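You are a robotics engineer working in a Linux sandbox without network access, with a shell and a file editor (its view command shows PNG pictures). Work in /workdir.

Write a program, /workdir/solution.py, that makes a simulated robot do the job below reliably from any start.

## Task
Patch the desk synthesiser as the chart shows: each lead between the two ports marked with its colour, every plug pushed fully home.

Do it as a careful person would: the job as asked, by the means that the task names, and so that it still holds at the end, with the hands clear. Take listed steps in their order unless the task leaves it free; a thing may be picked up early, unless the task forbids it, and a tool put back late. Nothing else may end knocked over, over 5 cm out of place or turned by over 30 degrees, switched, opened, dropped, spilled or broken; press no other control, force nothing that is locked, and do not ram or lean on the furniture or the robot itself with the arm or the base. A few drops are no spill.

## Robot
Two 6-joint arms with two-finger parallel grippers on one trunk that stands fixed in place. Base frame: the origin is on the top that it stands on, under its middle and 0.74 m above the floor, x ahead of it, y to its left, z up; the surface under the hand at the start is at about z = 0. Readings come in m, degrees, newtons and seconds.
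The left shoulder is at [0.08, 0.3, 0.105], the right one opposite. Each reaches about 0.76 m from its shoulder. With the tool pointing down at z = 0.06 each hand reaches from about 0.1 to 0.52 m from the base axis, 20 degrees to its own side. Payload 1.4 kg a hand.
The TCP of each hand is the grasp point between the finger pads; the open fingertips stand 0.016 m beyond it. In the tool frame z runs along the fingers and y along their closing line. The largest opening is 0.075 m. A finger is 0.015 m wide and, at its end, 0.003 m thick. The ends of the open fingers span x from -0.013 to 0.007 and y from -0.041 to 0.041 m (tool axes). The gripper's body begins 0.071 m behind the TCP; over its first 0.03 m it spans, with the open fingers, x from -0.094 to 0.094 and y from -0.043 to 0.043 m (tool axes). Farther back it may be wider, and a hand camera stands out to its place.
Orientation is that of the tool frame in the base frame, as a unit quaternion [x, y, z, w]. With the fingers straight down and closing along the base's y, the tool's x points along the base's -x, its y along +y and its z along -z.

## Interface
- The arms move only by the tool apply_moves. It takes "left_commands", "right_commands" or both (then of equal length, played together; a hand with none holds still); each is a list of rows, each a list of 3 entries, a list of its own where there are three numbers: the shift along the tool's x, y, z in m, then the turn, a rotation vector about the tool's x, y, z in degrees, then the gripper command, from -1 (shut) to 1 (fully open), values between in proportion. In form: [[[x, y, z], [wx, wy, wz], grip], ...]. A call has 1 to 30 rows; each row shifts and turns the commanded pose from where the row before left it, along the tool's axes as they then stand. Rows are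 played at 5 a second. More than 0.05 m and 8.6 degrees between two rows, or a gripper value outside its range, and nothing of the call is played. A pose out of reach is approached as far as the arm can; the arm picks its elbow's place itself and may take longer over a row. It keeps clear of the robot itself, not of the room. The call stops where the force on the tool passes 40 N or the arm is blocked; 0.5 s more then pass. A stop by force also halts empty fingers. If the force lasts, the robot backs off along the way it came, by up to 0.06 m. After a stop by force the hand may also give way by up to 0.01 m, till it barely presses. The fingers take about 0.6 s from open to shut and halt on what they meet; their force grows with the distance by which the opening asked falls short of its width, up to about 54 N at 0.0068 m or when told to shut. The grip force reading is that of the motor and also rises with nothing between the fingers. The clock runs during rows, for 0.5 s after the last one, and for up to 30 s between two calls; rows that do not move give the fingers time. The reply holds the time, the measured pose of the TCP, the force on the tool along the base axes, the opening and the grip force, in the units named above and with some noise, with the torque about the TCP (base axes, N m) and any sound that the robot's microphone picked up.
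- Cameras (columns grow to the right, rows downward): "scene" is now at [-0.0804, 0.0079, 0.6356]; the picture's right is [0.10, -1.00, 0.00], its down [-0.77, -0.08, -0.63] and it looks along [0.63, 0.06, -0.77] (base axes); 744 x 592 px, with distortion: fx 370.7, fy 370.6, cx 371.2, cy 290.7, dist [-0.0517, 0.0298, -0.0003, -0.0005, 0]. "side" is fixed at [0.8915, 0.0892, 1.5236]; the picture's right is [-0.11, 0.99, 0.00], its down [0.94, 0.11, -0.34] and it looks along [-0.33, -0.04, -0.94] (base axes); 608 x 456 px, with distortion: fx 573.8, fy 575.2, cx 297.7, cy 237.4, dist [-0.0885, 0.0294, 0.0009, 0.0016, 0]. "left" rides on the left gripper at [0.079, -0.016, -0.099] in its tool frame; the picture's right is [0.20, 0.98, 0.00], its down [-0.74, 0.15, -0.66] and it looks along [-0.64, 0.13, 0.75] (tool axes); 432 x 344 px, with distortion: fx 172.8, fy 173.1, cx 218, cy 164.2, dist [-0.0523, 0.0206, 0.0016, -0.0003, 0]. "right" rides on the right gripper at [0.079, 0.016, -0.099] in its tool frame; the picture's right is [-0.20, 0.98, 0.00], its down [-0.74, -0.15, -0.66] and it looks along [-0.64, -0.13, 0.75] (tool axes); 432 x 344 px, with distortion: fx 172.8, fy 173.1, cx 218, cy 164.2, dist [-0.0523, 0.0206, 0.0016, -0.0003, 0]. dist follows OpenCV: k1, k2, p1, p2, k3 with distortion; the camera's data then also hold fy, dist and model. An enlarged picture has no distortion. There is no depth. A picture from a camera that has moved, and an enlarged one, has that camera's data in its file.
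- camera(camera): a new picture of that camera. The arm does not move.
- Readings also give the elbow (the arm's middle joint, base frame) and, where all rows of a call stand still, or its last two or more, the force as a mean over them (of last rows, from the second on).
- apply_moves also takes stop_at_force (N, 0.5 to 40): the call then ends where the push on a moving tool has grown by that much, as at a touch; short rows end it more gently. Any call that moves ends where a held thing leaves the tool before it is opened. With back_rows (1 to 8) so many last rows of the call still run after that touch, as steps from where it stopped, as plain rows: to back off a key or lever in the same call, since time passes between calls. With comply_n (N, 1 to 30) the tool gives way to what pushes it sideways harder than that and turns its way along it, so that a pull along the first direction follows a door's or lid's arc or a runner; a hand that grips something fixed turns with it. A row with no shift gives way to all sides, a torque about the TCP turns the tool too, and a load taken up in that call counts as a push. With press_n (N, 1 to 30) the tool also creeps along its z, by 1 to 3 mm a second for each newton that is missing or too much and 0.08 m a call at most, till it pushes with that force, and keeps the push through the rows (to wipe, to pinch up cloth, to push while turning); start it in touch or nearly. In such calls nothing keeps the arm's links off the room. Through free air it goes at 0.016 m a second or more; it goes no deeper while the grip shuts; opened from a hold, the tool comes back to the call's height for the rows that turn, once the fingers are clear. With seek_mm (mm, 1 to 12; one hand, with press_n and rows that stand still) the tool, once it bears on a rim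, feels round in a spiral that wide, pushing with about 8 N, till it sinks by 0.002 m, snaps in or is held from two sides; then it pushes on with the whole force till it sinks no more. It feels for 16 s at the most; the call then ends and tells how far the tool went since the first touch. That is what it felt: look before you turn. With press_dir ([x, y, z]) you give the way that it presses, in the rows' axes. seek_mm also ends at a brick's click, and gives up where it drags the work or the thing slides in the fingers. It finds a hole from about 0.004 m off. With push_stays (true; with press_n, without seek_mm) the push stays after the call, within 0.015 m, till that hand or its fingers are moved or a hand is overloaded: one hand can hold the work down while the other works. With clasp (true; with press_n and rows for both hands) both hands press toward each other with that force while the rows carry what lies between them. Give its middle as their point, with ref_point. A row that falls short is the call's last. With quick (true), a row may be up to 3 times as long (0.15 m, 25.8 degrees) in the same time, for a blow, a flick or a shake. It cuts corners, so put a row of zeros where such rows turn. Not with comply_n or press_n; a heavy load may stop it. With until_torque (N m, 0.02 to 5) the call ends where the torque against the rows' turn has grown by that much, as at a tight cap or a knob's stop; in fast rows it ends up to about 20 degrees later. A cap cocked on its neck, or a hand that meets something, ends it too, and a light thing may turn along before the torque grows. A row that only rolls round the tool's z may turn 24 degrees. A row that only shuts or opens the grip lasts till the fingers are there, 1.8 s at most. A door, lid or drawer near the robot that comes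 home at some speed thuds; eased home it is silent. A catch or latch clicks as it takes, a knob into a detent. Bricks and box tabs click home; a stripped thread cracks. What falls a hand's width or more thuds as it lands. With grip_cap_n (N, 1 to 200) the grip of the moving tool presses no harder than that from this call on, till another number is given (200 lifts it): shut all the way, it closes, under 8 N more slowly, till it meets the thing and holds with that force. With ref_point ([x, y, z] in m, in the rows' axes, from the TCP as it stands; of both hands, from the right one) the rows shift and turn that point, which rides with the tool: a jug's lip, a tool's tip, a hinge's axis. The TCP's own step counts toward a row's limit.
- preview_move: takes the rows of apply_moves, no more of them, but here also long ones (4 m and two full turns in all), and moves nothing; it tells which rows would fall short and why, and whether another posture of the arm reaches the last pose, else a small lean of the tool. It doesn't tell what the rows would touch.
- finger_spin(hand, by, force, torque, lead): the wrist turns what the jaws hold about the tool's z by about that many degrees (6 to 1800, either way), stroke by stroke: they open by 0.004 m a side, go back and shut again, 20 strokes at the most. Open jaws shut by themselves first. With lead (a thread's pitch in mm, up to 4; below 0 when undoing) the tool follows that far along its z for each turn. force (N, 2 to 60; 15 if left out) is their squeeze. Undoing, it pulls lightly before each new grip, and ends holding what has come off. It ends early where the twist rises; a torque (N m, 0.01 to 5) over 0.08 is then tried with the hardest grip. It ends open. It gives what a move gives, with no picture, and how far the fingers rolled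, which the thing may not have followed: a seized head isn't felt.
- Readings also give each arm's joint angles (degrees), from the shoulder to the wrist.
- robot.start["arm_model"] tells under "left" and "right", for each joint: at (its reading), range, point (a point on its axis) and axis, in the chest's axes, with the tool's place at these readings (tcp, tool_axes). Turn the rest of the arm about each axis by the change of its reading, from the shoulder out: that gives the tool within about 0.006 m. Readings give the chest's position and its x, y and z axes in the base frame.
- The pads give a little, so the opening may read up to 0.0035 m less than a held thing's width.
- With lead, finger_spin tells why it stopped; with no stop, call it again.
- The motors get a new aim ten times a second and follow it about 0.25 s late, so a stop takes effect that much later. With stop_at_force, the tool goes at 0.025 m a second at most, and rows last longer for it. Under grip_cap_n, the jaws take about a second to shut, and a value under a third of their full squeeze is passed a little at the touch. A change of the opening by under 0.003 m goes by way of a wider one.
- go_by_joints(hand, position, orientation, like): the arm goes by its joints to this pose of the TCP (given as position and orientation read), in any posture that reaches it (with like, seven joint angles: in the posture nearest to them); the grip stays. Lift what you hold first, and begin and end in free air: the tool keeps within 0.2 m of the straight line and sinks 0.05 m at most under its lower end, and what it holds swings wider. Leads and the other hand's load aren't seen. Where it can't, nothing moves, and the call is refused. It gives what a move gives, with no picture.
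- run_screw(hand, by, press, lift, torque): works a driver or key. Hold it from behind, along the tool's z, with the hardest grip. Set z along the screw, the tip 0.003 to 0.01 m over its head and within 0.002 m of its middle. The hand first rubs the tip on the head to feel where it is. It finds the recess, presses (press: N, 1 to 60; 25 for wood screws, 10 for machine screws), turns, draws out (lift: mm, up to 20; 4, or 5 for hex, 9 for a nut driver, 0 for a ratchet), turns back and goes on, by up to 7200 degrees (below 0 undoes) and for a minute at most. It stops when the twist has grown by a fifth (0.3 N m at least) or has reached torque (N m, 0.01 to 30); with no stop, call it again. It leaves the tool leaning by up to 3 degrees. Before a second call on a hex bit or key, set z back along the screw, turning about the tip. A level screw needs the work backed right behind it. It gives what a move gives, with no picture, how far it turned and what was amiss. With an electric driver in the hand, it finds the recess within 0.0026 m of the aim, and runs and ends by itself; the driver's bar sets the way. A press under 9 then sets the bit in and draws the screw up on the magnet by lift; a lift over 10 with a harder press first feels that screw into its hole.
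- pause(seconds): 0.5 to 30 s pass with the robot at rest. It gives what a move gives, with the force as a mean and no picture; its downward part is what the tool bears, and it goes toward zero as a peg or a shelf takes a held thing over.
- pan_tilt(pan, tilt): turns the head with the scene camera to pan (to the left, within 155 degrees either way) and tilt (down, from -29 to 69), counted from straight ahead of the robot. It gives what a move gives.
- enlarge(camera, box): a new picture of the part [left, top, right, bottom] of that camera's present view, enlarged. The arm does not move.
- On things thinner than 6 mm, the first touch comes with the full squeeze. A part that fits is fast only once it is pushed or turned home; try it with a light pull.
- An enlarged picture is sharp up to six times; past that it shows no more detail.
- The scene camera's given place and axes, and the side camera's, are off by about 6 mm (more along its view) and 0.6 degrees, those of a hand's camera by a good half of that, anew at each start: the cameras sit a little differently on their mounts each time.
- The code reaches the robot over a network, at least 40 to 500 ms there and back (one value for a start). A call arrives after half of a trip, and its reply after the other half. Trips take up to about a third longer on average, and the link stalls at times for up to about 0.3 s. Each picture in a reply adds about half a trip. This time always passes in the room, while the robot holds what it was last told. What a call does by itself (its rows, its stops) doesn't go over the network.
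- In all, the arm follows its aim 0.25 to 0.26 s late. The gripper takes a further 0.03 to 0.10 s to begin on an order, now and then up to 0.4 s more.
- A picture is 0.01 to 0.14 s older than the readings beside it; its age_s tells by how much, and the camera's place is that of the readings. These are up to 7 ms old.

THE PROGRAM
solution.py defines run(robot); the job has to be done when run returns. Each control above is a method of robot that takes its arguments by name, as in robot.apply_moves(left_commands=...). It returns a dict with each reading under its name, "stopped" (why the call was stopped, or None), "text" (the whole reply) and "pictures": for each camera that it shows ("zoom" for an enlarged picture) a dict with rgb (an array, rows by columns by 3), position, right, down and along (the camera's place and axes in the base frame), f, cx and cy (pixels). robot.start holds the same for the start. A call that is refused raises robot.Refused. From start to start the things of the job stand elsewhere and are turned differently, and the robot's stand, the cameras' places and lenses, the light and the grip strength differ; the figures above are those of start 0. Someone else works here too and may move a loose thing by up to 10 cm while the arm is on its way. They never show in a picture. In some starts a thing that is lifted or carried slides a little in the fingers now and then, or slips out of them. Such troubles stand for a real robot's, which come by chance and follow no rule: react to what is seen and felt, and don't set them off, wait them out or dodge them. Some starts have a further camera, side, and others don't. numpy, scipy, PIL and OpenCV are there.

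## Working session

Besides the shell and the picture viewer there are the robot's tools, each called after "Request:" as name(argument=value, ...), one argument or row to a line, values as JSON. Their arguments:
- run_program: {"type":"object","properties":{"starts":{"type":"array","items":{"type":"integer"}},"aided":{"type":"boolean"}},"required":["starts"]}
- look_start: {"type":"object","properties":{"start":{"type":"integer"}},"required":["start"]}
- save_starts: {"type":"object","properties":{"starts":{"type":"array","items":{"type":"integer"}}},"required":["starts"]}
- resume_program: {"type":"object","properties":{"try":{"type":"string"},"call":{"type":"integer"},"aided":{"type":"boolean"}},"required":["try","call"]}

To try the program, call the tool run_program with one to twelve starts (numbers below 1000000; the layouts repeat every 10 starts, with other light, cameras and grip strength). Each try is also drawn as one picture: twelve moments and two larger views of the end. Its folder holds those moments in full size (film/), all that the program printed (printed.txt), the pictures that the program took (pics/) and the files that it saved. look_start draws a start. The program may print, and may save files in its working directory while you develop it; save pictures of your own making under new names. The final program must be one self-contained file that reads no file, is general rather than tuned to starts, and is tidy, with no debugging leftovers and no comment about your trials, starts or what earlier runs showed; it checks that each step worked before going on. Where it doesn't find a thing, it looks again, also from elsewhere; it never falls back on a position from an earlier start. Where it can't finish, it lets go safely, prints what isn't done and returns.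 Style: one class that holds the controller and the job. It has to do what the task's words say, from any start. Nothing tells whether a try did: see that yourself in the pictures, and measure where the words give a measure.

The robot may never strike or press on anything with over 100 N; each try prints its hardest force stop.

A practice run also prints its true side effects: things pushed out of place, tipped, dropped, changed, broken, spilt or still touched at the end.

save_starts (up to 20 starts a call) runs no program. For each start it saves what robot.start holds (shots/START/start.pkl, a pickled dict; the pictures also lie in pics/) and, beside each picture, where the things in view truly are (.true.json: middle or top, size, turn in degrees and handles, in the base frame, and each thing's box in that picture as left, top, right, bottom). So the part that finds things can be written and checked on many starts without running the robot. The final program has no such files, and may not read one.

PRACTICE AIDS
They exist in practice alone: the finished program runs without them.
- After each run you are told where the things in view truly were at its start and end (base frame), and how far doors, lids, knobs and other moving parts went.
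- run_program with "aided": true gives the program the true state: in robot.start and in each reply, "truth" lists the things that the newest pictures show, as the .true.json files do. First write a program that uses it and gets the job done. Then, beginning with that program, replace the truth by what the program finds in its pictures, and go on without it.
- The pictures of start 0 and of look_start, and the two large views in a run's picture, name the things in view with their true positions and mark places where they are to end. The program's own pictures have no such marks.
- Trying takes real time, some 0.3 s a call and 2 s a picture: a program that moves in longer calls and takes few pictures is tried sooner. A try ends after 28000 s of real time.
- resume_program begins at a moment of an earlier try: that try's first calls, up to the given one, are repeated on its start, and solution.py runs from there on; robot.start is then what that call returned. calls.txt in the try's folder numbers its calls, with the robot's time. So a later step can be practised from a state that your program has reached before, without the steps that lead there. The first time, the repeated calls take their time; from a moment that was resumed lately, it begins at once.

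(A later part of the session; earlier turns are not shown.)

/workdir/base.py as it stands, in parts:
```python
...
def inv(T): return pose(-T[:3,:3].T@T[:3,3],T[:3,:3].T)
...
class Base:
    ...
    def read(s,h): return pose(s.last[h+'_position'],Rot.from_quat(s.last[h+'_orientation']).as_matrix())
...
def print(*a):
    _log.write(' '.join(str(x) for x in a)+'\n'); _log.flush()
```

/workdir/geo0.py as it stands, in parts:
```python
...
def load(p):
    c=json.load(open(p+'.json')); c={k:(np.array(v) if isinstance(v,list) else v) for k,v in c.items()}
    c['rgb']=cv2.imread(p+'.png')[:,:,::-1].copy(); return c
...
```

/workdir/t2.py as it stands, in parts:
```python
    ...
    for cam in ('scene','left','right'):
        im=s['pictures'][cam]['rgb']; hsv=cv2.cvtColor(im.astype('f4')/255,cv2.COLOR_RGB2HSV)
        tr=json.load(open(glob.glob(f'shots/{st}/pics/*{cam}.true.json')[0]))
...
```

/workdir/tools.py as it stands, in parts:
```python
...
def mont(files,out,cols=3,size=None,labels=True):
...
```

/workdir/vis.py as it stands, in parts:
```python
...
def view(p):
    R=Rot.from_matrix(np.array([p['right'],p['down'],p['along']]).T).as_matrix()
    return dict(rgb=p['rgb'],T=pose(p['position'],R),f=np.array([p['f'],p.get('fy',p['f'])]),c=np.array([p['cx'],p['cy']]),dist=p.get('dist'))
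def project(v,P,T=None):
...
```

View /workdir/tmp/m.png

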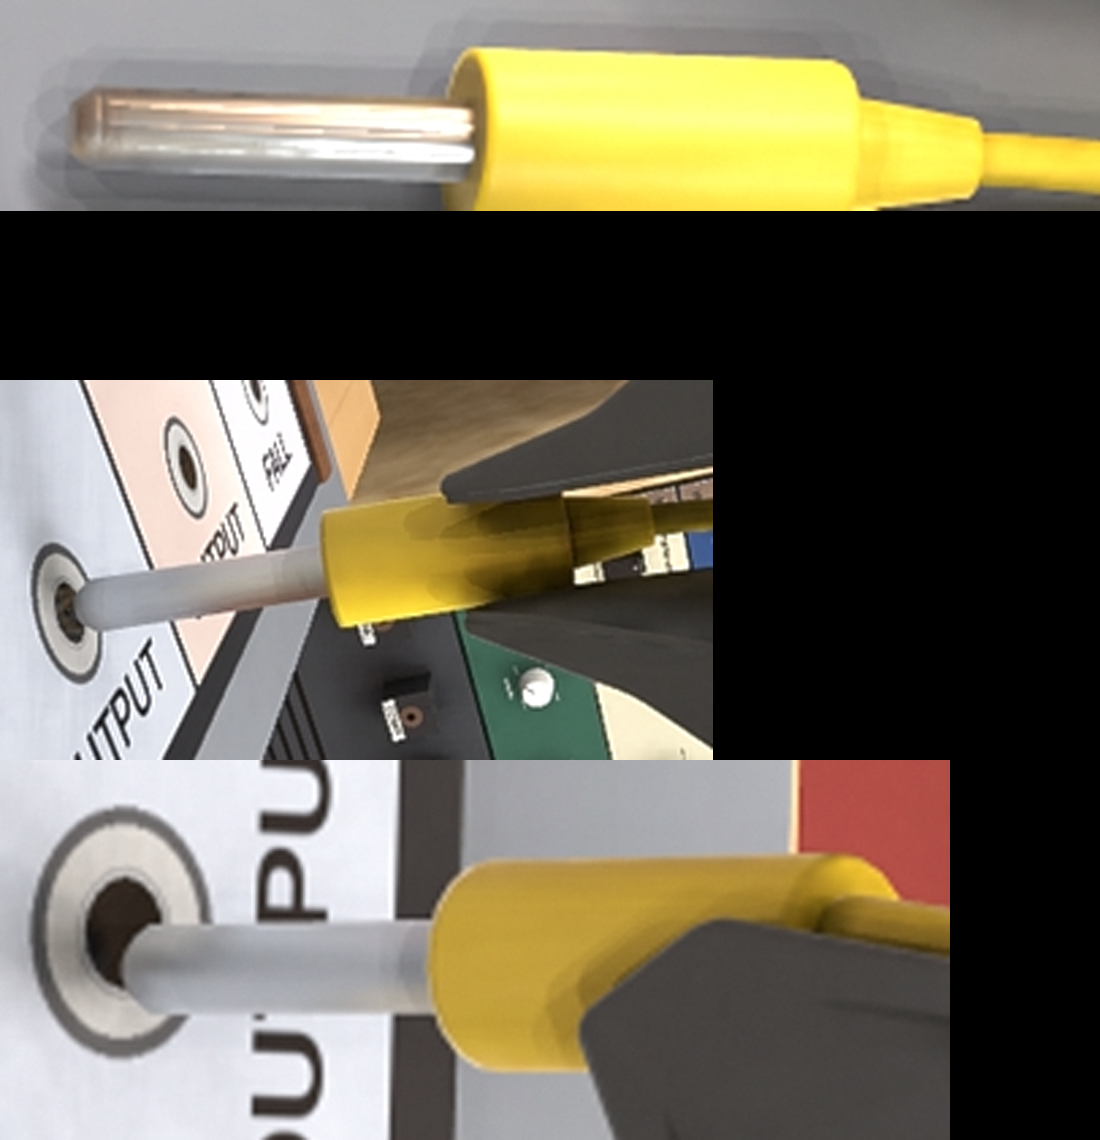

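```bash
cd /workdir && cat > src/a_head.py <<'E'
"""Patches the desk synthesiser as its chart shows.

The printed ports of the panel are the reference for all cameras and both arms.
A plug is taken at a slant, so that leaning the hand the other way stands it
upright; it is steered into its port by sight, pushed home and checked.
Lengths are in metres and angles in radians, unless they are marked with DEG.
"""
import itertools
from types import SimpleNamespace

import cv2
import numpy as np
from scipy.optimize import least_squares, linear_sum_assignment
from scipy.spatial.transform import Rotation

DEG = np.pi / 180
X, Y, Z = np.eye(3)
HANDS = {"left": 1, "right": -1}

# Arm: link lengths, the tool seen from the wrist, joint ranges and stiffness (N m).
SHOULDER_OUT, UPPER_ARM, FOREARM, WRIST = 0.02, 0.2641, 0.2522, 0.0739
TOOL = np.array([0.044, 0, 0.1663])
JOINT_LOW = np.array([-120, -40, 8, -87, -87, -117]) * DEG
JOINT_HIGH = np.array([120, 100, 150, 87, 87, 117]) * DEG
STIFFNESS = np.array([80, 80, 80, 10, 10, 10])

# Synthesiser, in a frame at its middle port: five columns of three ports.
PANEL_Z, MAT_Z = 0.055, 0.009
PORTS = np.array([[0.048 * row, 0.058 * col, 0] for col in range(-2, 3) for row in range(-1, 2)])
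KNOBS = PORTS[1::3] + [-0.104, 0, 0]

# Chart, in the plane of its sheet: a dot for each port, then the dots of the legend.
SHEET_AXES = np.array([[0.5, 0, 0.866], [0, 1, 0], [-0.866, 0, 0.5]])
SHEET_DOTS = np.array([[-0.2 + 0.0432 * row, -0.177 + 0.0522 * col, 0]
                       for col in range(5) for row in range(3)]
                      + [[-0.2525 + 0.042 * row, 0.075, 0] for row in range(6)])

# Plug: its point is the shoulder between body and shaft, its axis runs to the tip.
SHAFT, SHAFT_RADIUS, BODY, BODY_RADIUS, TAIL = 0.03, 0.003, 0.028, 0.007, 0.038
CABLE = 0.32

# Lead colours: hue and its spread in degrees, and the least saturation.
COLOURS = {"red": (3, 11, 0.42), "orange": (24, 10, 0.55), "yellow": (50, 13, 0.42),
           "green": (122, 35, 0.22), "blue": (219, 20, 0.33), "white": None}


class Setback(Exception):
    """A step did not work; the job looks again and may try it anew."""


def norm(v):
    return np.linalg.norm(v, axis=-1)


def dot(a, b):
    return (a * b).sum(-1)


def unit(v):
    return v / np.maximum(norm(v), 1e-12)[..., None]


def ramp(x, low, high):
    return np.clip((x - low) / (high - low), 0, 1)


def turn(axis, angle):
    """Rotation matrices about one axis, for any array of angles."""
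    cross = np.cross(np.eye(3), axis)
    angle = np.asarray(angle)[..., None, None]
    return np.eye(3) + np.sin(angle) * cross + (1 - np.cos(angle)) * (cross @ cross)


def pose(place, axes=np.eye(3)):
    place = np.asarray(place)
    frame = np.zeros(np.broadcast_shapes(place.shape[:-1], axes.shape[:-2]) + (4, 4))
    frame[..., :3, :3], frame[..., :3, 3], frame[..., 3, 3] = axes, place, 1
    return frame


def twist(motion):
    """The pose made of a shift and a rotation vector."""
    return pose(motion[:3], Rotation.from_rotvec(motion[3:]).as_matrix())


def shifted(frame, shift):
    return pose(frame[..., :3, 3] + shift, frame[..., :3, :3])


def out_of(frame, points):
    return points @ frame[:3, :3].T + frame[:3, 3]


def into(frame, points):
    return (points - frame[:3, 3]) @ frame[:3, :3]


def grid(*ranges):
    return np.stack(np.meshgrid(*ranges, indexing="ij"), -1)


def box_distance(points, low, high):
    beyond = np.maximum(low - points, points - high)
    return norm(np.maximum(beyond, 0)) + np.minimum(beyond.max(-1), 0)


def line_distance(points, start, end):
    along = np.clip((points - start) @ (end - start) / dot(end - start, end - start), 0, 1)
    return norm(points - start - along[..., None] * (end - start))


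def project(view, points):
    local = into(view.frame, points)
    return local[..., :2] / np.maximum(local[..., 2:], 1e-3) * view.f + view.centre


def sample(view, image, points):
    """The values of an image of this view at points in the room; zero outside it."""
    pixels = project(view, points).reshape(-1, 2).astype(np.float32)
    padded = np.pad(np.clip(pixels, -9, 9999), ((0, -len(pixels) % 256), (0, 0)))
    values = cv2.remap(image, padded.reshape(-1, 256, 2), None, cv2.INTER_LINEAR)
    return values.reshape(len(padded), -1)[:len(pixels)].reshape(points.shape[:-1] + image.shape[2:])


def in_picture(view, points):
    pixels = project(view, points)
    return ((pixels > 1) & (pixels < np.array(view.rgb.shape[1::-1]) - 2)).all(-1)


class Patcher:
    """The controller of both arms and the patching job."""

    def __init__(self, robot):
        self.robot = robot
        self.reading = robot.start
        self.random = np.random.default_rng(0)
        self.lenses = dict(robot.start["pictures"])
        self.scene_fix = np.eye(4)
        self.synth = self.chart = self.mat = None
        self.marks = []
        self.plugs = []
        self.wanted = {}
        self.arms = {}
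        for hand, side in HANDS.items():
            base = np.array(robot.start["arm_model"][hand]["point"][0]) * [1, 1, 0]
            arm = SimpleNamespace(hand=hand, side=side, base=base + robot.start["chest position"],
                                  grip=1.0, held=None, errors=np.zeros(18), sightings=[])
            arm.command = self.read_pose(arm)
            arm.mount = np.linalg.inv(arm.command) @ self.camera_pose(self.lenses[hand])
            self.arms[hand] = arm

    # Kinematics

    @staticmethod
    def chain(arm, joints):
        """The tool's pose, and a point and the axis of each joint."""
        swing, shoulder, elbow, bend, wag, roll = np.moveaxis(joints, -1, 0)
        plane = turn(Z, swing)
        points = [arm.base + 0 * plane[..., 0], arm.base + SHOULDER_OUT * plane[..., 0]]
        for length, pitch in zip((UPPER_ARM, FOREARM, WRIST), np.cumsum([shoulder, elbow, bend], 0)):
            link = plane @ turn(Y, pitch)
            points.append(points[-1] + length * link[..., 2])
        tool = link @ turn(X, -wag) @ turn(Z, roll)
        axes = [plane[..., 2]] + [plane[..., 1]] * 3 + [-link[..., 0], tool[..., 2]]
        return pose(points[-1] + tool @ TOOL, tool), np.stack(points + points[-1:], -2), np.stack(axes, -2)

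    @staticmethod
    def solve(arm, tool):
        """The joint angles for tool poses; the elbow comes out straight beyond reach."""
        wrist = tool[..., :3, 3] - tool[..., :3, :3] @ TOOL - arm.base
        swing = np.arctan2(wrist[..., 1], wrist[..., 0])
        axes = turn(Z, -swing) @ tool[..., :3, :3]
        pitch = np.arctan2(axes[..., 0, 2], axes[..., 2, 2]) % (2 * np.pi)
        wag = np.arcsin(np.clip(axes[..., 1, 2], -1, 1))
        roll = np.arctan2(axes[..., 1, 0], axes[..., 1, 1])
        out = norm(wrist[..., :2]) - SHOULDER_OUT - WRIST * np.sin(pitch)
        up = wrist[..., 2] - WRIST * np.cos(pitch)
        fold = (out ** 2 + up ** 2 - UPPER_ARM ** 2 - FOREARM ** 2) / (2 * UPPER_ARM * FOREARM)
        elbow = np.arccos(np.clip(fold, -1, 1))
        shoulder = np.arctan2(out, up) - np.arctan2(FOREARM * np.sin(elbow), UPPER_ARM + FOREARM * np.cos(elbow))
        return np.stack([swing, shoulder, elbow, pitch - shoulder - elbow, wag, roll], -1)

    def joint_errors(self, arm, joints, errors):
        """How far the joints truly are from their readings: offsets, and sag under the hand."""
        tool, points, axes = self.chain(arm, joints)
        weight = (tool @ [-0.035, 0, -0.1, 1])[..., None, :3]
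        lever = dot(np.cross(weight - points, -Z), axes)
        return errors[:6] + lever * np.r_[0, errors[6:9], 0, 0]

    def true_pose(self, arm, joints, errors=None):
        errors = arm.errors if errors is None else errors
        return shifted(self.chain(arm, joints + self.joint_errors(arm, joints, errors))[0], errors[9:12])

    def joints_for(self, arm, tool):
        """The joint readings at which the tool truly has these poses."""
        joints = self.solve(arm, shifted(tool, -arm.errors[9:12]))
        return joints - self.joint_errors(arm, joints - arm.errors[:6], arm.errors)

    def read_pose(self, arm):
        axes = Rotation.from_quat(self.reading[arm.hand + "_orientation"]).as_matrix()
        return pose(self.reading[arm.hand + "_position"], axes)

    def joints(self, arm):
        return self.solve(arm, self.read_pose(arm))

    def tool(self, arm):
        return self.true_pose(arm, self.joints(arm))

    def opening(self, arm):
        return self.reading[arm.hand + "_gripper_width"]

E
cat > src/c_vision.py <<'E'
    # Cameras

    @staticmethod
    def camera_pose(picture):
        axes = np.array([picture["right"], picture["down"], picture["along"]]).T
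        return pose(picture["position"], Rotation.from_matrix(axes).as_matrix())

    def camera_frame(self, camera):
        if camera == "scene":
            return self.scene_fix @ self.camera_pose(self.lenses["scene"])
        arm = self.arms[camera]
        return self.tool(arm) @ arm.mount @ twist(arm.errors[12:])

    def look(self, camera, target, radius):
        """An enlarged view of a ball round the target, as far as the camera takes it in."""
        lens, frame = self.lenses[camera], self.camera_frame(camera)
        whole = SimpleNamespace(frame=frame, f=lens["f"], centre=[lens["cx"], lens["cy"]])
        full = np.array(lens["rgb"].shape[1::-1])
        rim = np.clip(project(whole, target + radius * np.r_[frame[:3, :2].T, -frame[:3, :2].T]), 0, full)
        half = full / 2 * np.clip((np.ptp(rim, axis=0) / full).max(), 1 / 7, 1)
        middle = np.clip((rim.min(0) + rim.max(0)) / 2, half, full - half)
        box = np.r_[middle - half, middle + half].round().astype(int).tolist()
        picture = self.robot.enlarge(camera=camera, box=box)["pictures"]["zoom"]
        return SimpleNamespace(camera=camera, frame=frame, rgb=picture["rgb"].astype(np.float32) / 255,
                               f=picture["f"], centre=np.array([picture["cx"], picture["cy"]]), layers={},
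                               hands=[(arm, self.tool(arm), self.opening(arm)) for arm in self.arms.values()])

    # Panel and chart

    @staticmethod
    def ink(view, frame, middle, half, step):
        """A face-on map of the dark print round a point of a plane."""
        xs, ys = (np.arange(-round(h / step), round(h / step) + 1) * step for h in half)
        points = out_of(frame, grid(xs, ys, [0])[:, :, 0] + middle)
        shown = in_picture(view, points)
        grey = sample(view, view.rgb, points).mean(-1)
        paper = cv2.morphologyEx(grey, cv2.MORPH_CLOSE, np.ones((int(0.011 / step) | 1,) * 2))
        return (paper - grey) / (paper + 0.08) * shown

    @staticmethod
    def ring(step, radius, hole):
        reach = round(0.0108 / step)
        r = norm(grid(*[np.arange(-reach, reach + 1) * step] * 2))
        soft = max(0.0006, 0.8 * step)
        return (0.8 * ramp(hole - r, -soft / 2, soft / 2) + 0.6 * np.exp(-((r - radius) / soft) ** 2)).astype("f4")

    @staticmethod
    def best_shift(response, spots, step):
        """Where in a map a pattern of spots meets the most response: mean response and shift."""
        response = cv2.GaussianBlur(cv2.dilate(np.maximum(response, 0), np.ones((7, 7))), (0, 0), 1.5)
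        total = np.mean([np.roll(response, -(spot[:2] / step).round().astype(int), (0, 1)) for spot in spots], 0)
        index = np.unravel_index(total.argmax(), total.shape)
        return total.max(), np.append((index - (np.array(total.shape) - 1) / 2) * step, 0)

    def search_panel(self, view, guess, reach, turns):
        """The pose at which the ports show in this view, or None."""
        step = 0.001
        ink = self.ink(view, guess, 0, (reach + 0.08, reach + 0.14), step)
        response = cv2.matchTemplate(ink, self.ring(step, 0.0081, 0.0038), cv2.TM_CCOEFF_NORMED)
        fits = [(*self.best_shift(response, PORTS @ turn(Z, yaw).T, step), yaw) for yaw in turns]
        score, shift, yaw = max(fits, key=lambda fit: fit[0])
        return guess @ pose(shift, turn(Z, yaw)) if score > 0.45 else None

    def match_marks(self, view, synth, reach):
        """The panel's marks that show within reach of where they should, and their pixels."""
        step, found, pixels = 0.0004, [], []
        for middle, pattern in self.marks:
            half = (np.array(pattern.shape) // 2) * step
            if not in_picture(view, out_of(synth, middle + grid([-1, 1], [-1, 1], [0]) * [*half, 0] * 0.7)).all():
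                continue
            match = cv2.matchTemplate(self.ink(view, synth, middle, half + reach, step), pattern, cv2.TM_CCOEFF_NORMED)
            i, j = np.unravel_index(match.argmax(), match.shape)
            if match[i, j] < 0.66 or not (0 < i < len(match) - 1 and 0 < j < match.shape[1] - 1):
                continue
            fine = [(a - c) / min(2 * (a - 2 * b + c), -1e-9)
                    for a, b, c in (match[i - 1:i + 2, j], match[i, j - 1:j + 2])]
            shift = (np.add((i, j), fine) - (np.array(match.shape) - 1) / 2) * step
            found.append(middle)
            pixels.append(project(view, out_of(synth, middle + [*shift, 0])))
        return np.reshape(found, (-1, 3)), np.reshape(pixels, (-1, 2))

    def register(self, view, slack=0.003):
        """Corrects the view's pose by the marks on the panel; returns how many of them agree."""
        first, motion = view.frame, np.zeros(6)
        spread = np.repeat([slack, 3 * slack], 3)

        def misses(motion):
            view.frame = first @ twist(motion * spread)
            return np.r_[(project(view, out_of(self.synth, found)) - pixels).ravel() / 0.4, motion]

        for reach in (0.014, 0.003):
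            found, pixels = self.match_marks(view, self.synth, reach)
            for loss in ("soft_l1", "cauchy"):
                motion = least_squares(misses, motion, loss=loss, f_scale=1.5, max_nfev=40).x
            agreeing = (norm(misses(motion)[:-6].reshape(-1, 2)) < 3).sum()
        if agreeing < 2:
            view.frame = first
        return agreeing

    def find_panel(self):
        """Finds the synthesiser, corrects the head camera by it and learns its lettering."""
        ahead = pose([0.43, 0, PANEL_Z])
        for pan, tilt in ((0, 55), (-20, 50), (20, 50), (0, 40)):
            self.reading = self.robot.pan_tilt(pan=pan, tilt=tilt)
            self.lenses["scene"] = self.robot.camera(camera="scene")["pictures"]["scene"]
            view = self.look("scene", ahead[:3, 3], 0.28)
            self.synth = self.search_panel(view, ahead, 0.2, np.arange(-40, 41, 2) * DEG)
            if self.synth is None:
                continue
            self.marks = [(port, self.ring(0.0004, 0.0081, 0.0038)) for port in PORTS]
            view = self.look("scene", self.synth[:3, 3], 0.13)
            if self.follow_panel(view, self.synth) and self.register(view) >= 12:
                self.scene_fix = view.frame @ np.linalg.inv(self.camera_pose(self.lenses["scene"]))
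                for label in np.r_[PORTS + 0.0175 * X, PORTS[::3] - 0.027 * X]:
                    self.marks.append((label, self.ink(view, self.synth, label, (0.0072, 0.018), 0.0004)))
                self.mat = self.synth
                return
        raise Setback("the synthesiser was not found")

    def follow_panel(self, view, guess):
        """Slides and turns the synthesiser's pose on the desk till it fits a head camera view."""
        found, pixels = self.match_marks(view, guess, 0.008)
        if len(found) < 5:
            return False

        def moved(slide):
            return guess @ pose([*slide[:2], 0], turn(Z, slide[2]))

        fit = least_squares(lambda slide: (project(view, out_of(moved(slide), found)) - pixels).ravel(),
                            np.zeros(3), loss="soft_l1")
        if np.median(abs(fit.fun)) > 4:
            return False
        self.synth = moved(fit.x)
        return True

    def learn_errors(self, arm, view):
        """Refits the arm's errors to all camera poses that the panel has shown so far."""
        arm.sightings.append((self.joints(arm), view.frame))
        joints, frames = map(np.array, zip(*arm.sightings))
        spread = np.repeat([3 * DEG, 3 * DEG, 0.008, 0.002, 0.003, 0.4 * DEG], [6, 3, 2, 1, 3, 3])
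        probes = np.array([[0, 0, 0.04, 1], [0.06, 0, 0.16, 1], [-0.06, 0, 0.16, 1], [0, -0.08, 0.16, 1]]).T

        def misses(errors):
            cameras = self.true_pose(arm, joints, errors * spread) @ arm.mount @ twist((errors * spread)[12:])
            return np.r_[((cameras - frames) @ probes)[:, :3].ravel() / 0.001, errors]

        arm.errors = least_squares(misses, arm.errors / spread, loss="soft_l1", f_scale=2).x * spread

    def read_chart(self, view):
        """Finds the chart in a view and notes the colour that it gives each port."""
        step, fits = 0.001, []
        for x, yaw in itertools.product(np.arange(0.2, 0.33, 0.012), np.arange(-12, 13, 3) * DEG):
            sheet = pose([x, 0, 0], turn(Z, yaw) @ SHEET_AXES) @ pose([-0.15, 0, 0])
            response = self.dot_response(view, sheet, (0.15, 0.32), step)
            score, shift = self.best_shift(response, SHEET_DOTS + 0.15 * X, step)
            fits.append((score - abs(shift[0]), sheet @ pose(shift + 0.15 * X)))
        sheet = max(fits, key=lambda fit: fit[0])[1]
        spots, scores = [], []
        for spot in SHEET_DOTS:
            response = self.dot_response(view, sheet @ pose(spot), (0.018, 0.018), step / 2)
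            index = np.unravel_index(response.argmax(), response.shape)
            spots.append(spot + np.append(np.subtract(index, len(response) // 2) * step / 2, 0))
            scores.append(response.max())
        pixels = project(view, out_of(sheet, np.array(spots)))

        def standing(place):
            return pose([*place[:2], 0], turn(Z, place[2]) @ SHEET_AXES)

        fit = least_squares(lambda place: (project(view, out_of(standing(place), SHEET_DOTS)) - pixels).ravel(),
                            [*sheet[:2, 3], 0], loss="soft_l1")
        if min(scores[:15]) < 0.3 or np.median(abs(fit.fun)) > 2.5:
            return False
        patch = grid([-1, 0, 1], [-1, 0, 1], [0]).reshape(-1, 3) * 0.003
        spots = np.array(spots)[:, None] + patch
        fill = np.median(sample(view, view.rgb, out_of(sheet, spots)), 1)
        beside = np.concatenate([spots + 0.018 * Y, spots - 0.018 * Y], 1)
        paper = np.percentile(sample(view, view.rgb, out_of(sheet, beside)).mean(-1), 70, axis=1)
        likeness = np.array([self.colour_map(fill[None], colour, 2)[0] for colour in COLOURS])
        likeness[-1] *= ramp(fill.mean(1) / paper, 0.8, 1.2)
        rows, ports = linear_sum_assignment(np.repeat(likeness[:, :15], 2, 0), maximize=True)
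        if likeness[rows // 2, ports].min() < 0.1:
            return False
        self.chart = standing(fit.x)
        self.wanted = dict(zip(COLOURS, ports.reshape(-1, 2).tolist()))
        return True

    @staticmethod
    def dot_response(view, sheet, half, step):
        """A face-on map of how much each place of the sheet looks like the middle of a dot."""
        xs, ys = (np.arange(-round(h / step), round(h / step) + 1) * step for h in half)
        image = sample(view, view.rgb, out_of(sheet, grid(xs, ys, [0])[:, :, 0])).min(-1)
        down, across = np.gradient(cv2.GaussianBlur(image, (0, 0), 0.0006 / step))
        slope = (down + 1j * across) ** 2
        slope /= abs(slope) + (12 * step) ** 2
        offsets = grid(*[np.arange(-round(0.012 / step), round(0.012 / step) + 1) * step] * 2) @ [1, 1j]
        rim = np.exp(-((abs(offsets) - 0.0085) / 0.0016) ** 2)
        rim = rim / rim.sum() * np.exp(2j * np.angle(offsets))
        return sum(cv2.matchTemplate(part(slope).astype("f4"), part(rim).astype("f4"), cv2.TM_CCORR)
                   for part in (np.real, np.imag))

E
cat > src/d_plugs.py <<'E'
    # Seeing plugs

    @staticmethod
    def colour_map(rgb, colour, leeway=1):
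        """How much each pixel looks like the lead's colour, from 0 to 1."""
        hue, saturation, value = cv2.split(cv2.cvtColor(rgb, cv2.COLOR_RGB2HSV))
        if COLOURS[colour] is None:
            return ramp(saturation, 0.36, 0.2) * ramp(value, 0.15, 0.7)
        middle, spread, least = COLOURS[colour]
        off = abs((hue - middle + 180) % 360 - 180) / spread
        return ramp(off, 1.3 * leeway, 0.7 / leeway) * ramp(saturation, least - 0.08, least + 0.1) * ramp(value, 0.05, 0.14)

    def layers(self, view, colour, blur):
        """The view's colours and its likeness to the lead, blurred by so many pixels."""
        key = colour, max(round(2 * np.log2(blur)), -1)
        if key not in view.layers:
            layers = np.dstack([np.sqrt(view.rgb), self.colour_map(view.rgb, colour)]).astype(np.float32)
            view.layers[key] = cv2.GaussianBlur(layers, (0, 0), 2 ** (key[1] / 2))
        return view.layers[key]

    @staticmethod
    def outline(points, axes, eye):
        """Samples of plugs' outlines as seen from the eye: place, outward direction, station."""
        sides = ([(t, BODY_RADIUS) for t in np.linspace(-0.002, 0.002 - BODY, 8)]
                 + [(t, SHAFT_RADIUS) for t in np.linspace(0.006, SHAFT - 0.003, 7)]
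                 + [(-0.033, 0.00375), (-0.036, 0.0033)])
        rims = ([(-0.0001, 0.0068, a, 1) for a in (35, 50, 130, 145)]
                + [(0.0001 - BODY, 0.0068, a, -1) for a in (30, 40, 140, 150)]
                + [(SHAFT, 0.0016, a, 1) for a in (65, 90, 115)])
        station, radius, angle, end = np.array([(*side, a, 0) for side in sides for a in (0, 180)] + rims).T
        axes = axes[..., None, :]
        middles = points[..., None, :] + station[:, None] * axes
        ray = unit(eye - middles)
        across = unit(np.cross(axes, ray))
        depth = np.cross(across, axes) * -np.sign(dot(ray, axes) * end)[..., None]
        cos, sin = np.cos(angle * DEG)[:, None], np.sin(angle * DEG)[:, None]
        lengthwise = np.cross(ray, across) * end[:, None]
        outward = unit(across * cos * (abs(dot(ray, axes))[..., None] + 1e-6) + lengthwise * sin)
        return middles + radius[:, None] * (across * cos + depth * sin), outward, station

    def hidden(self, view, points):
        """Which points a hand, an arm, the synthesiser or the picture's edge hides."""
        eye = view.frame[:3, 3]
        steps = np.cumsum(np.linspace(0.001, 0.008, 20) if view.camera in HANDS else np.linspace(0.001, 0.028, 32))
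        sight = points[..., None, :] + unit(eye - points)[..., None, :] * steps[:, None]
        blocked = box_distance(into(self.synth, sight), [-0.128, -0.16, -0.05], [0.08, 0.16, 0]) < 0
        for arm, tool, opening in view.hands:
            x, y, z = np.moveaxis(into(tool, sight), -1, 0)
            back, out = 0.018 - z, abs(y) - opening / 2
            within = (back > 0) & (back < 0.18) & (x < 0.008) & (x > np.maximum(-0.009 - 1.2 * back, -0.096))
            blocked |= within & np.where(back < 0.075, (out > 0.0003) & (out < 0.005 + 0.35 * back), abs(y) < 0.045)
            if view.camera != arm.hand:
                links = self.chain(arm, self.solve(arm, tool))[1][1:5]
                for start, end in zip(links, links[1:]):
                    blocked |= line_distance(sight, start, end) < 0.035
        return blocked.any(-1) | ~in_picture(view, points)

    def edge_strength(self, colour, inner, outer, station):
        """How much pairs of samples just inside and outside an outline speak for it."""
        contrast = norm(inner[..., :3] - outer[..., :3])
        likeness = inner[..., 3] * (1 - (0.8 if COLOURS[colour] else 0.2) * outer[..., 3])
        metal = 1 - inner[..., 3] * (0.8 if COLOURS[colour] else 0)
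        return contrast / (contrast + 0.06) * np.where(station > 0, metal, likeness)

    def plug_scores(self, view, colour, points, axes, gap):
        """The edge strength along the outlines of supposed plugs, with gap as the tolerance."""
        places, outward, station = self.outline(points, axes, view.frame[:3, 3])
        depth = max(np.mean(into(view.frame, points)[..., 2]), 0.05)
        layers = self.layers(view, colour, 0.5 * gap * view.f / depth)
        inner, outer = (sample(view, layers, places + side * gap * outward) for side in (-1, 1))
        return self.edge_strength(colour, inner, outer, station) * in_picture(view, places + 2 * gap * outward)

    def scatter_fit(self, views, colour, place, spread):
        """The plug pose that fits best among those that place makes of parameters round zero."""
        tries = self.random.normal(size=(700, len(spread))) * spread
        for gap, width in ((0.0022, 0.35), (0.0016, 0.18), (0.001, 0.08), (0.0007, 0)):
            points, axes = place(tries)
            scores = sum(self.plug_scores(view, colour, points, axes, gap).mean(-1) for view in views)
            best = tries[np.argsort(-scores)[:12]]
            tries = np.r_[best, np.repeat(best, 25, 0) + self.random.normal(size=(300, len(spread))) * spread * width]
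        return points[scores.argmax()], axes[scores.argmax()]

    def edge_fit(self, views, colour, point, axis, ties=()):
        """Fits a plug to the edges near its outline; returns point, axis and a score.

        A tie (station, normal, offset, tolerance) keeps a point of the axis near a plane.
        """
        offsets = np.arange(-34, 35) * 0.0001
        shown = [~self.hidden(view, self.outline(point, axis, view.frame[:3, 3])[0]) for view in views]
        for width in (1.2, 1, 0.8, 0.6, 0.5, 0.4, 0.35, 0.3, 0.25, 0.25, 0.25):
            rows = [np.diag(np.repeat([1 / 0.003, 1 / 0.1], 3)), [np.r_[0, 0, 0, axis] * 1e4]]
            sides = [np.zeros(7)]
            for station, normal, offset, tolerance in ties:
                rows.append([np.r_[normal, station * normal] / tolerance])
                sides.append([(offset - (point + station * axis) @ normal) / tolerance])
            for view, seen in zip(views, shown):
                places, outward, station = self.outline(point, axis, view.frame[:3, 3])
                pixel = norm(point - view.frame[:3, 3]) / view.f
                lag = 2 * int(np.clip(round(1.2 * pixel / 0.0001), 3, 10))
                profile = sample(view, self.layers(view, colour, 0.7),
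                                 places[:, None] + outward[:, None] * offsets[:, None])
                middles = offsets[lag // 2:-lag // 2]
                contrast = norm(profile[:, :-lag, :3] - profile[:, lag:, :3])
                weight = self.edge_strength(colour, profile[:, :-lag], profile[:, lag:], station[:, None]) ** 2
                weight *= np.exp(-0.5 * (middles / max(width * 0.001, pixel)) ** 2)
                shift = (weight * contrast) @ middles / ((weight * contrast).sum(1) + 1e-9)
                trust = np.sqrt(weight.max(1)) * seen / (0.0002 + 0.5 * pixel)
                rows.append(np.c_[outward, station[:, None] * outward] * trust[:, None])
                sides.append(1.3 * shift * trust)
            change = np.linalg.lstsq(np.concatenate(rows), np.concatenate(sides), rcond=None)[0]
            point, axis = point + change[:3], unit(axis + change[3:])
        scores = np.array([self.plug_scores(view, colour, point, axis, 0.0007) for view in views]) * shown
        station = self.outline(point, axis, views[0].frame[:3, 3])[2]
        body, shaft = (scores[:, part].sum() / max(np.array(shown)[:, part].sum(), 8)
                       for part in (station < 0, station > 0))
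        return SimpleNamespace(point=point, axis=axis, body=body, shaft=shaft, score=body ** 0.6 * shaft ** 0.4)

    def ground(self, points):
        """The height of the desk, the mat or the panel under the points."""
        on_mat = box_distance(into(self.mat, points)[..., :2], [-0.18, -0.405], [0.163, 0.405]) < 0
        on_panel = box_distance(into(self.synth, points)[..., :2], [-0.128, -0.16], [0.08, 0.16]) < 0
        return np.where(on_panel, PANEL_Z, MAT_Z * on_mat)

    def blobs(self, view, colour, middle, reach):
        """The directions in which the view shows the colour about as thick as a plug's body."""
        offsets = np.arange(-reach, reach, 0.001)
        points = grid(offsets, offsets, [0])[:, :, 0] + middle
        layers = sample(view, self.layers(view, colour, 0.7), points)
        likeness = layers[..., 3] * (1 if COLOURS[colour] else 2 * layers[..., :3].min(-1) ** 2)
        thick, wide = (cv2.morphologyEx(likeness, cv2.MORPH_OPEN, cv2.getStructuringElement(cv2.MORPH_ELLIPSE, (k, k)))
                       for k in (9, 29))
        strength = cv2.GaussianBlur(thick - wide, (0, 0), 6)
        peaks = np.argwhere((strength == cv2.dilate(strength, np.ones((15, 15)))) & (strength > 0.12))
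        peaks = peaks[np.argsort(-strength[tuple(peaks.T)])]
        return unit(points[tuple(peaks.T)] - view.frame[:3, 3])

    def spot_plugs(self, views, colour, middle, reach):
        """The loose plugs of a colour that the views show round a place, best first."""
        found = []
        for view in views:
            eye = view.frame[:3, 3]
            for ray in self.blobs(view, colour, middle, reach)[:8]:
                sight = eye + ray * ((np.arange(0.1, 0, -0.001) - eye[2]) / ray[2])[:, None]
                resting = sight[np.argmax(sight[:, 2] <= self.ground(sight) + BODY_RADIUS)]
                if any(line_distance(self.middle(fit), eye, resting) < 0.01 for fit in found):
                    continue
                fit = self.fit_on_ray(views, view, colour, resting)
                if fit.score > 0.4 and all(norm(self.middle(fit) - self.middle(other)) > 0.012 for other in found):
                    found.append(fit)
        return sorted(found, key=lambda fit: -fit.score)

    def fit_on_ray(self, views, view, colour, resting):
        """Fits a plug whose body shows in the view as if it rested at this place."""
        up = view.frame[:3, 3] - resting

        def place(tries):
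            heading, dip = tries[:, 3] + first, tries[:, 4]
            axes = np.c_[np.cos(heading) * np.cos(dip), np.sin(heading) * np.cos(dip), -np.sin(dip)]
            rise = np.maximum(0.044 * np.sin(dip) - 0.005, 0) + np.maximum(tries[:, 2], 0)
            return resting + tries[:, :3] * [1, 1, 0] + rise[:, None] * up / up[2] + axes * BODY / 2, axes

        first = 0
        tries = grid([0], [0], [0], np.arange(0, 360, 10) * DEG, [0, 0.5])[0, 0, 0]
        scores = self.plug_scores(view, colour, *place(tries.reshape(-1, 5)), 0.0025).reshape(36, 2, -1).mean(-1).max(-1)
        fits = []
        for _ in range(2):
            first = tries[scores.argmax(), 0, 3]
            scores[np.cos(tries[:, 0, 3] - first) > 0.5] = 0
            start = self.scatter_fit(views, colour, place, np.array([0.002, 0.002, 0.012, 0.2, 0.4]))
            fit = self.edge_fit(views, colour, *start)
            fits.append(self.edge_fit(views, colour, fit.point, fit.axis, self.support(fit)))
        return max(fits, key=lambda fit: fit.score)

    def support(self, plug):
        """A tie that rests the plug's lowest part on what lies under it, if that is near."""
        stations = np.array([SHAFT - 0.001, 0, -BODY])
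        points = plug.point + stations[:, None] * plug.axis
        rest = self.ground(points) + norm(plug.axis[:2]) * np.array([SHAFT_RADIUS, BODY_RADIUS, BODY_RADIUS])
        lowest = np.argmin(points[:, 2] - rest)
        return [(stations[lowest], Z, rest[lowest], 0.001)] if abs(points[lowest, 2] - rest[lowest]) < 0.015 else []

    @staticmethod
    def middle(plug):
        return plug.point - plug.axis * BODY / 2

E
cat > off.py <<'E'
"""offline helpers"""
import numpy as np, cv2, pickle, glob, json, time, os, tools
np.set_printoptions(precision=4,suppress=True,linewidth=170)
exec(''.join(open(f).read() for f in sorted(glob.glob('/workdir/src/[a-z]_*.py'))))
class Fake:
    def __init__(s,st): s.start=pickle.load(open(f'/workdir/shots/{st}/start.pkl','rb'))
def mkview(P,cam,p,frame=None,hands=()):
    return SimpleNamespace(camera=cam,frame=P.camera_pose(p) if frame is None else frame,rgb=p['rgb'].astype('f4')/255,f=p['f'],centre=np.array([p['cx'],p['cy']]),layers={},hands=list(hands))
def draw(P,v,fits,size=300,half=0.05,at=None):
    c=project(v,fits[0].point if at is None else at); r=half*v.f/max(into(v.frame,fits[0].point if at is None else at)[2],.03); k=size/2/r
    M=np.array([[k,0,size/2-k*c[0]],[0,k,size/2-k*c[1]]])
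    im=cv2.warpAffine((v.rgb[...,::-1]*255).astype('u1'),M,(size,size),flags=2)
    for f in fits:
        pl,_,_=P.outline(f.point,f.axis,v.frame[:3,3])
        for u,h in zip(project(v,pl),P.hidden(v,pl)):
            cv2.circle(im,tuple(np.clip((M@[*u,1]*16),-1e6,1e6).astype(int)),16,(255,255,0) if h else (255,0,255),-1,16,4)
    if fits and hasattr(fits[0],'body'): cv2.putText(im,'%.2f %.2f'%(fits[0].body,fits[0].shaft),(2,14),0,.5,(0,255,255))
    return im
E
cat > t4.py <<'E'
from off import *
for st in (2,3,7):
    P=Patcher(Fake(st)); D=pickle.load(open(f'runs/007_start{st}/data.pkl','rb'))
    t=time.time()
    v=mkview(P,'scene',D['scene'][2]); P.synth=P.search_panel(v,pose([0.43,0,PANEL_Z]),0.2,np.arange(-40,41,2)*DEG)
    P.marks=[(port,P.ring(0.0004,0.0081,0.0038)) for port in PORTS]
    v=mkview(P,'scene',D['scene'][0]); print(P.follow_panel(v,P.synth),P.synth[:3,3],P.synth[1,0]/DEG)
    P.synth=P.mat=pose([0.452,0.02,0.055]); print(P.register(v,0.01),P.register(v),time.time()-t)
    for label in np.r_[PORTS + 0.0175 * X, PORTS[::3] - 0.027 * X]: P.marks.append((label,P.ink(v,P.synth,label,(0.0072,0.018),0.0004)))
    sv=mkview(P,'scene',D['scene'][2],v.frame)
    ims=[];HV=[]
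    for h,p,i in D['views']:
        m=D['moves'][i]
        if m[6]!='view': continue
        arm=P.arms[h]; P.reading=dict(P.reading); P.reading[h+'_position']=m[2][:3,3]; P.reading[h+'_orientation']=Rotation.from_matrix(m[2][:3,:3]).as_quat()
        v=mkview(P,h,p,P.camera_frame(h),[(arm,P.tool(arm),0.075)]); F=v.frame
        if len(arm.sightings)<2:
            s=P.search_panel(v,P.synth,0.05,np.arange(-8,9,2)*DEG)
            if s is None: print('miss',end=' '); continue
            v.frame=P.synth@np.linalg.inv(s)@v.frame
        n=P.register(v,0.01 if len(arm.sightings)<3 else 0.003)
        print(n,round(1000*norm(((v.frame-F)@[0,0,.125,1])[:3]),1),end=' | ')
        if n>=6: P.learn_errors(arm,v); HV.append(v)
    print(); 
    for a in P.arms.values(): print((a.errors[:9]/DEG).round(1),(a.errors[9:15]*1000).round(1),(a.errors[15:]/DEG).round(2))
    print(time.time()-t)
    for c in ('red','yellow','blue','orange'):
        t=time.time(); F=P.spot_plugs([sv],c,np.array([.45,0.02,.02]),0.3)
        print(c,[((f.point-0.004*f.axis).round(4).tolist(),f.axis.round(2).tolist(),round(float(f.score),2)) for f in F],round(time.time()-t,1))
        ims+=[draw(P,sv,[f]) for f in F]
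    pickle.dump((P.marks,HV),open(f'tmp/hv{st}.pkl','wb'))
ims.append(np.dstack([np.vstack([np.hstack([m[1] for m in P.marks[15+4*k:19+4*k]]) for k in range(5)])*255]*3).astype('u1'))
tools.mont(ims,'tmp/m.png',5,(300,300))
E
python3 t4.py
```

```text
True [0.4465 0.0068 0.055 ] 0.20570507930605905
15 15 1.275078535079956
9 114.2 | miss miss 13 53.1 | 0 0.0 | 0 0.0 | 0 0.0 | 0 0.0 | 13 9.6 | 8 38.6 | 0 0.0 | 0 0.0 | 0 0.0 | 0 0.0 | 0 0.0 | 2 36.3 | 0 0.0 | 0 0.0 | 0 0.0 | 0 0.0 | 0 0.0 | 0 0.0 | 11 55.0 | 30 54.1 | 0 0.0 | 0 0.0 | 0 0.0 | 0 0.0 | 0 0.0 | 0 0.0 | 0 0.0 | 5 25.8 | 0 0.0 | 0 0.0 | 0 0.0 | 0 0.0 | 0 0.0 | 12 14.7 | 13 6.1 | 0 0.0 | 29 19.3 | 12 8.9 | 0 0.0 | 0 0.0 | 
[-15.9  -6.1  10.    0.9   6.3 -16.  -18.3  -2.3  -0.8] [223.3  13.5  -1.3 127.5  -3.4  15.2] [ 1.74  0.48 -0.15]
[  2.3  14.8 -26.2  10.9  -0.8   1.1   5.6   5.    5.9] [-38.4  51.6  -3.7  -8.5 -17.7 -22.8] [-0.76 -0.02  0.27]
7.658829927444458
red [] 1.2
yellow [([0.3514, -0.1835, 0.0477], [-0.23, 0.92, 0.32], 0.57), ([0.4097, -0.1892, 0.0321], [0.54, 0.56, -0.63], 0.55)] 0.6
blue [([0.5399, 0.2317, 0.0195], [-0.13, -0.98, 0.15], 0.5), ([0.4924, 0.2316, 0.0194], [-0.11, -0.98, 0.15], 0.48)] 0.4
orange [([0.3728, 0.2316, 0.0194], [-0.1, -0.98, 0.14], 0.52), ([0.4205, 0.2315, 0.0195], [-0.11, -0.98, 0.15], 0.49)] 1.3
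True [0.4552 0.0177 0.055 ] 0.36236745360338696
15 15 1.2303545475006104
8 113.1 | miss miss miss 13 63.9 | 0 0.0 | 9 19.0 | 0 0.0 | 0 0.0 | 0 0.0 | 0 0.0 | 0 0.0 | 0 0.0 | 11 5.3 | 0 0.0 | 0 0.0 | 7 14.1 | 13 17.3 | 0 0.0 | 0 0.0 | 0 0.0 | 0 0.0 | 12 54.0 | 29 55.0 | 0 0.0 | 0 0.0 | 0 0.0 | 0 0.0 | 12 16.4 | 0 0.0 | 0 0.0 | 14 13.7 | 0 0.0 | 0 0.0 | 0 0.0 | 0 0.0 | 1 0.0 | 13 13.6 | 0 0.0 | 0 0.0 | 28 12.0 | 12 4.8 | 0 0.0 | 0 0.0 | 
[-26.9 -24.1   4.9   5.7   9.5 -27.   25.7  -6.9  -5.4] [202.6  59.    1.   70.2  -3.2  56.3] [ 0.14 -0.29 -1.15]
[  5.7  52.2 -36.3  -4.7  -0.5  -0.8 -37.2  20.8  -2.6] [ -17.3  -19.5   -1.2  -33.6   23.8 -151.1] [-0.12  0.4   6.35]
8.718554735183716
red [([0.4807, -0.1898, 0.0311], [0.6, 0.53, -0.6], 0.48), ([0.5322, -0.1896, 0.027], [0.53, 0.71, -0.46], 0.47)] 1.2
yellow [([0.3664, -0.1887, 0.0276], [0.39, 0.78, -0.49], 0.54), ([0.417, -0.1896, 0.0236], [0.33, 0.87, -0.36], 0.5)] 0.8
blue [([0.4925, 0.2316, 0.0194], [-0.1, -0.98, 0.15], 0.47), ([0.533, 0.2287, 0.0262], [0.5, -0.75, -0.44], 0.44)] 0.4
orange [([0.4206, 0.2317, 0.0193], [-0.1, -0.99, 0.14], 0.53), ([0.3731, 0.2317, 0.0192], [-0.08, -0.99, 0.14], 0.52)] 1.2
True [0.4477 0.0144 0.055 ] -0.33524421378390207
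15 15 0.8300056457519531
9 51.4 | 26 49.3 | 13 20.7 | 0 0.0 | 12 1.9 | 0 0.0 | 10 6.0 | 8 15.1 | 0 0.0 | 31 10.5 | 10 14.7 | 2 20.8 | 12 23.1 | 11 1.3 | 5 21.4 | 11 16.2 | 0 0.0 | 11 7.8 | 0 0.0 | 0 0.0 | 0 0.0 | 2 7.3 | 11 57.1 | 29 53.2 | 0 0.0 | 0 0.0 | 0 0.0 | 0 0.0 | 0 0.0 | 0 0.0 | 0 0.0 | 14 22.4 | 0 0.0 | 0 0.0 | 0 0.0 | 0 0.0 | 0 0.0 | 13 12.8 | 13 14.0 | 0 0.0 | 29 15.0 | 0 0.0 | 0 0.0 | 11 21.6 | 
[-18.9  -9.5  23.9 -16.    9.5 -17.5  -0.1  -8.   -1.3] [217.8  35.7  14.  125.8  18.2 -47.3] [ 0.35  0.44 -0.17]
[ 2.6 -8.3 -7.7  1.7 -5.2  4.6 26.7  3.1 80.6] [ 16.6  23.4  -8.3 -12.5  -9.7 -17.7] [ 2.77 -0.09  0.28]
8.956632852554321
red [([0.5371, -0.1896, 0.0226], [0.36, 0.88, -0.33], 0.49), ([0.494, -0.1914, 0.0178], [-0.04, 1.0, 0.07], 0.47)] 1.3
yellow [([0.3646, -0.1884, 0.0306], [0.43, 0.69, -0.58], 0.55), ([0.4116, -0.1891, 0.0303], [0.48, 0.66, -0.57], 0.54)] 0.7
blue [([0.4926, 0.2316, 0.0195], [-0.1, -0.98, 0.15], 0.43), ([0.5334, 0.2286, 0.0261], [0.48, -0.76, -0.44], 0.41)] 0.4
orange [([0.3732, 0.2318, 0.0191], [-0.09, -0.99, 0.13], 0.51), ([0.4209, 0.2318, 0.0191], [-0.09, -0.99, 0.13], 0.5)] 1.0
```

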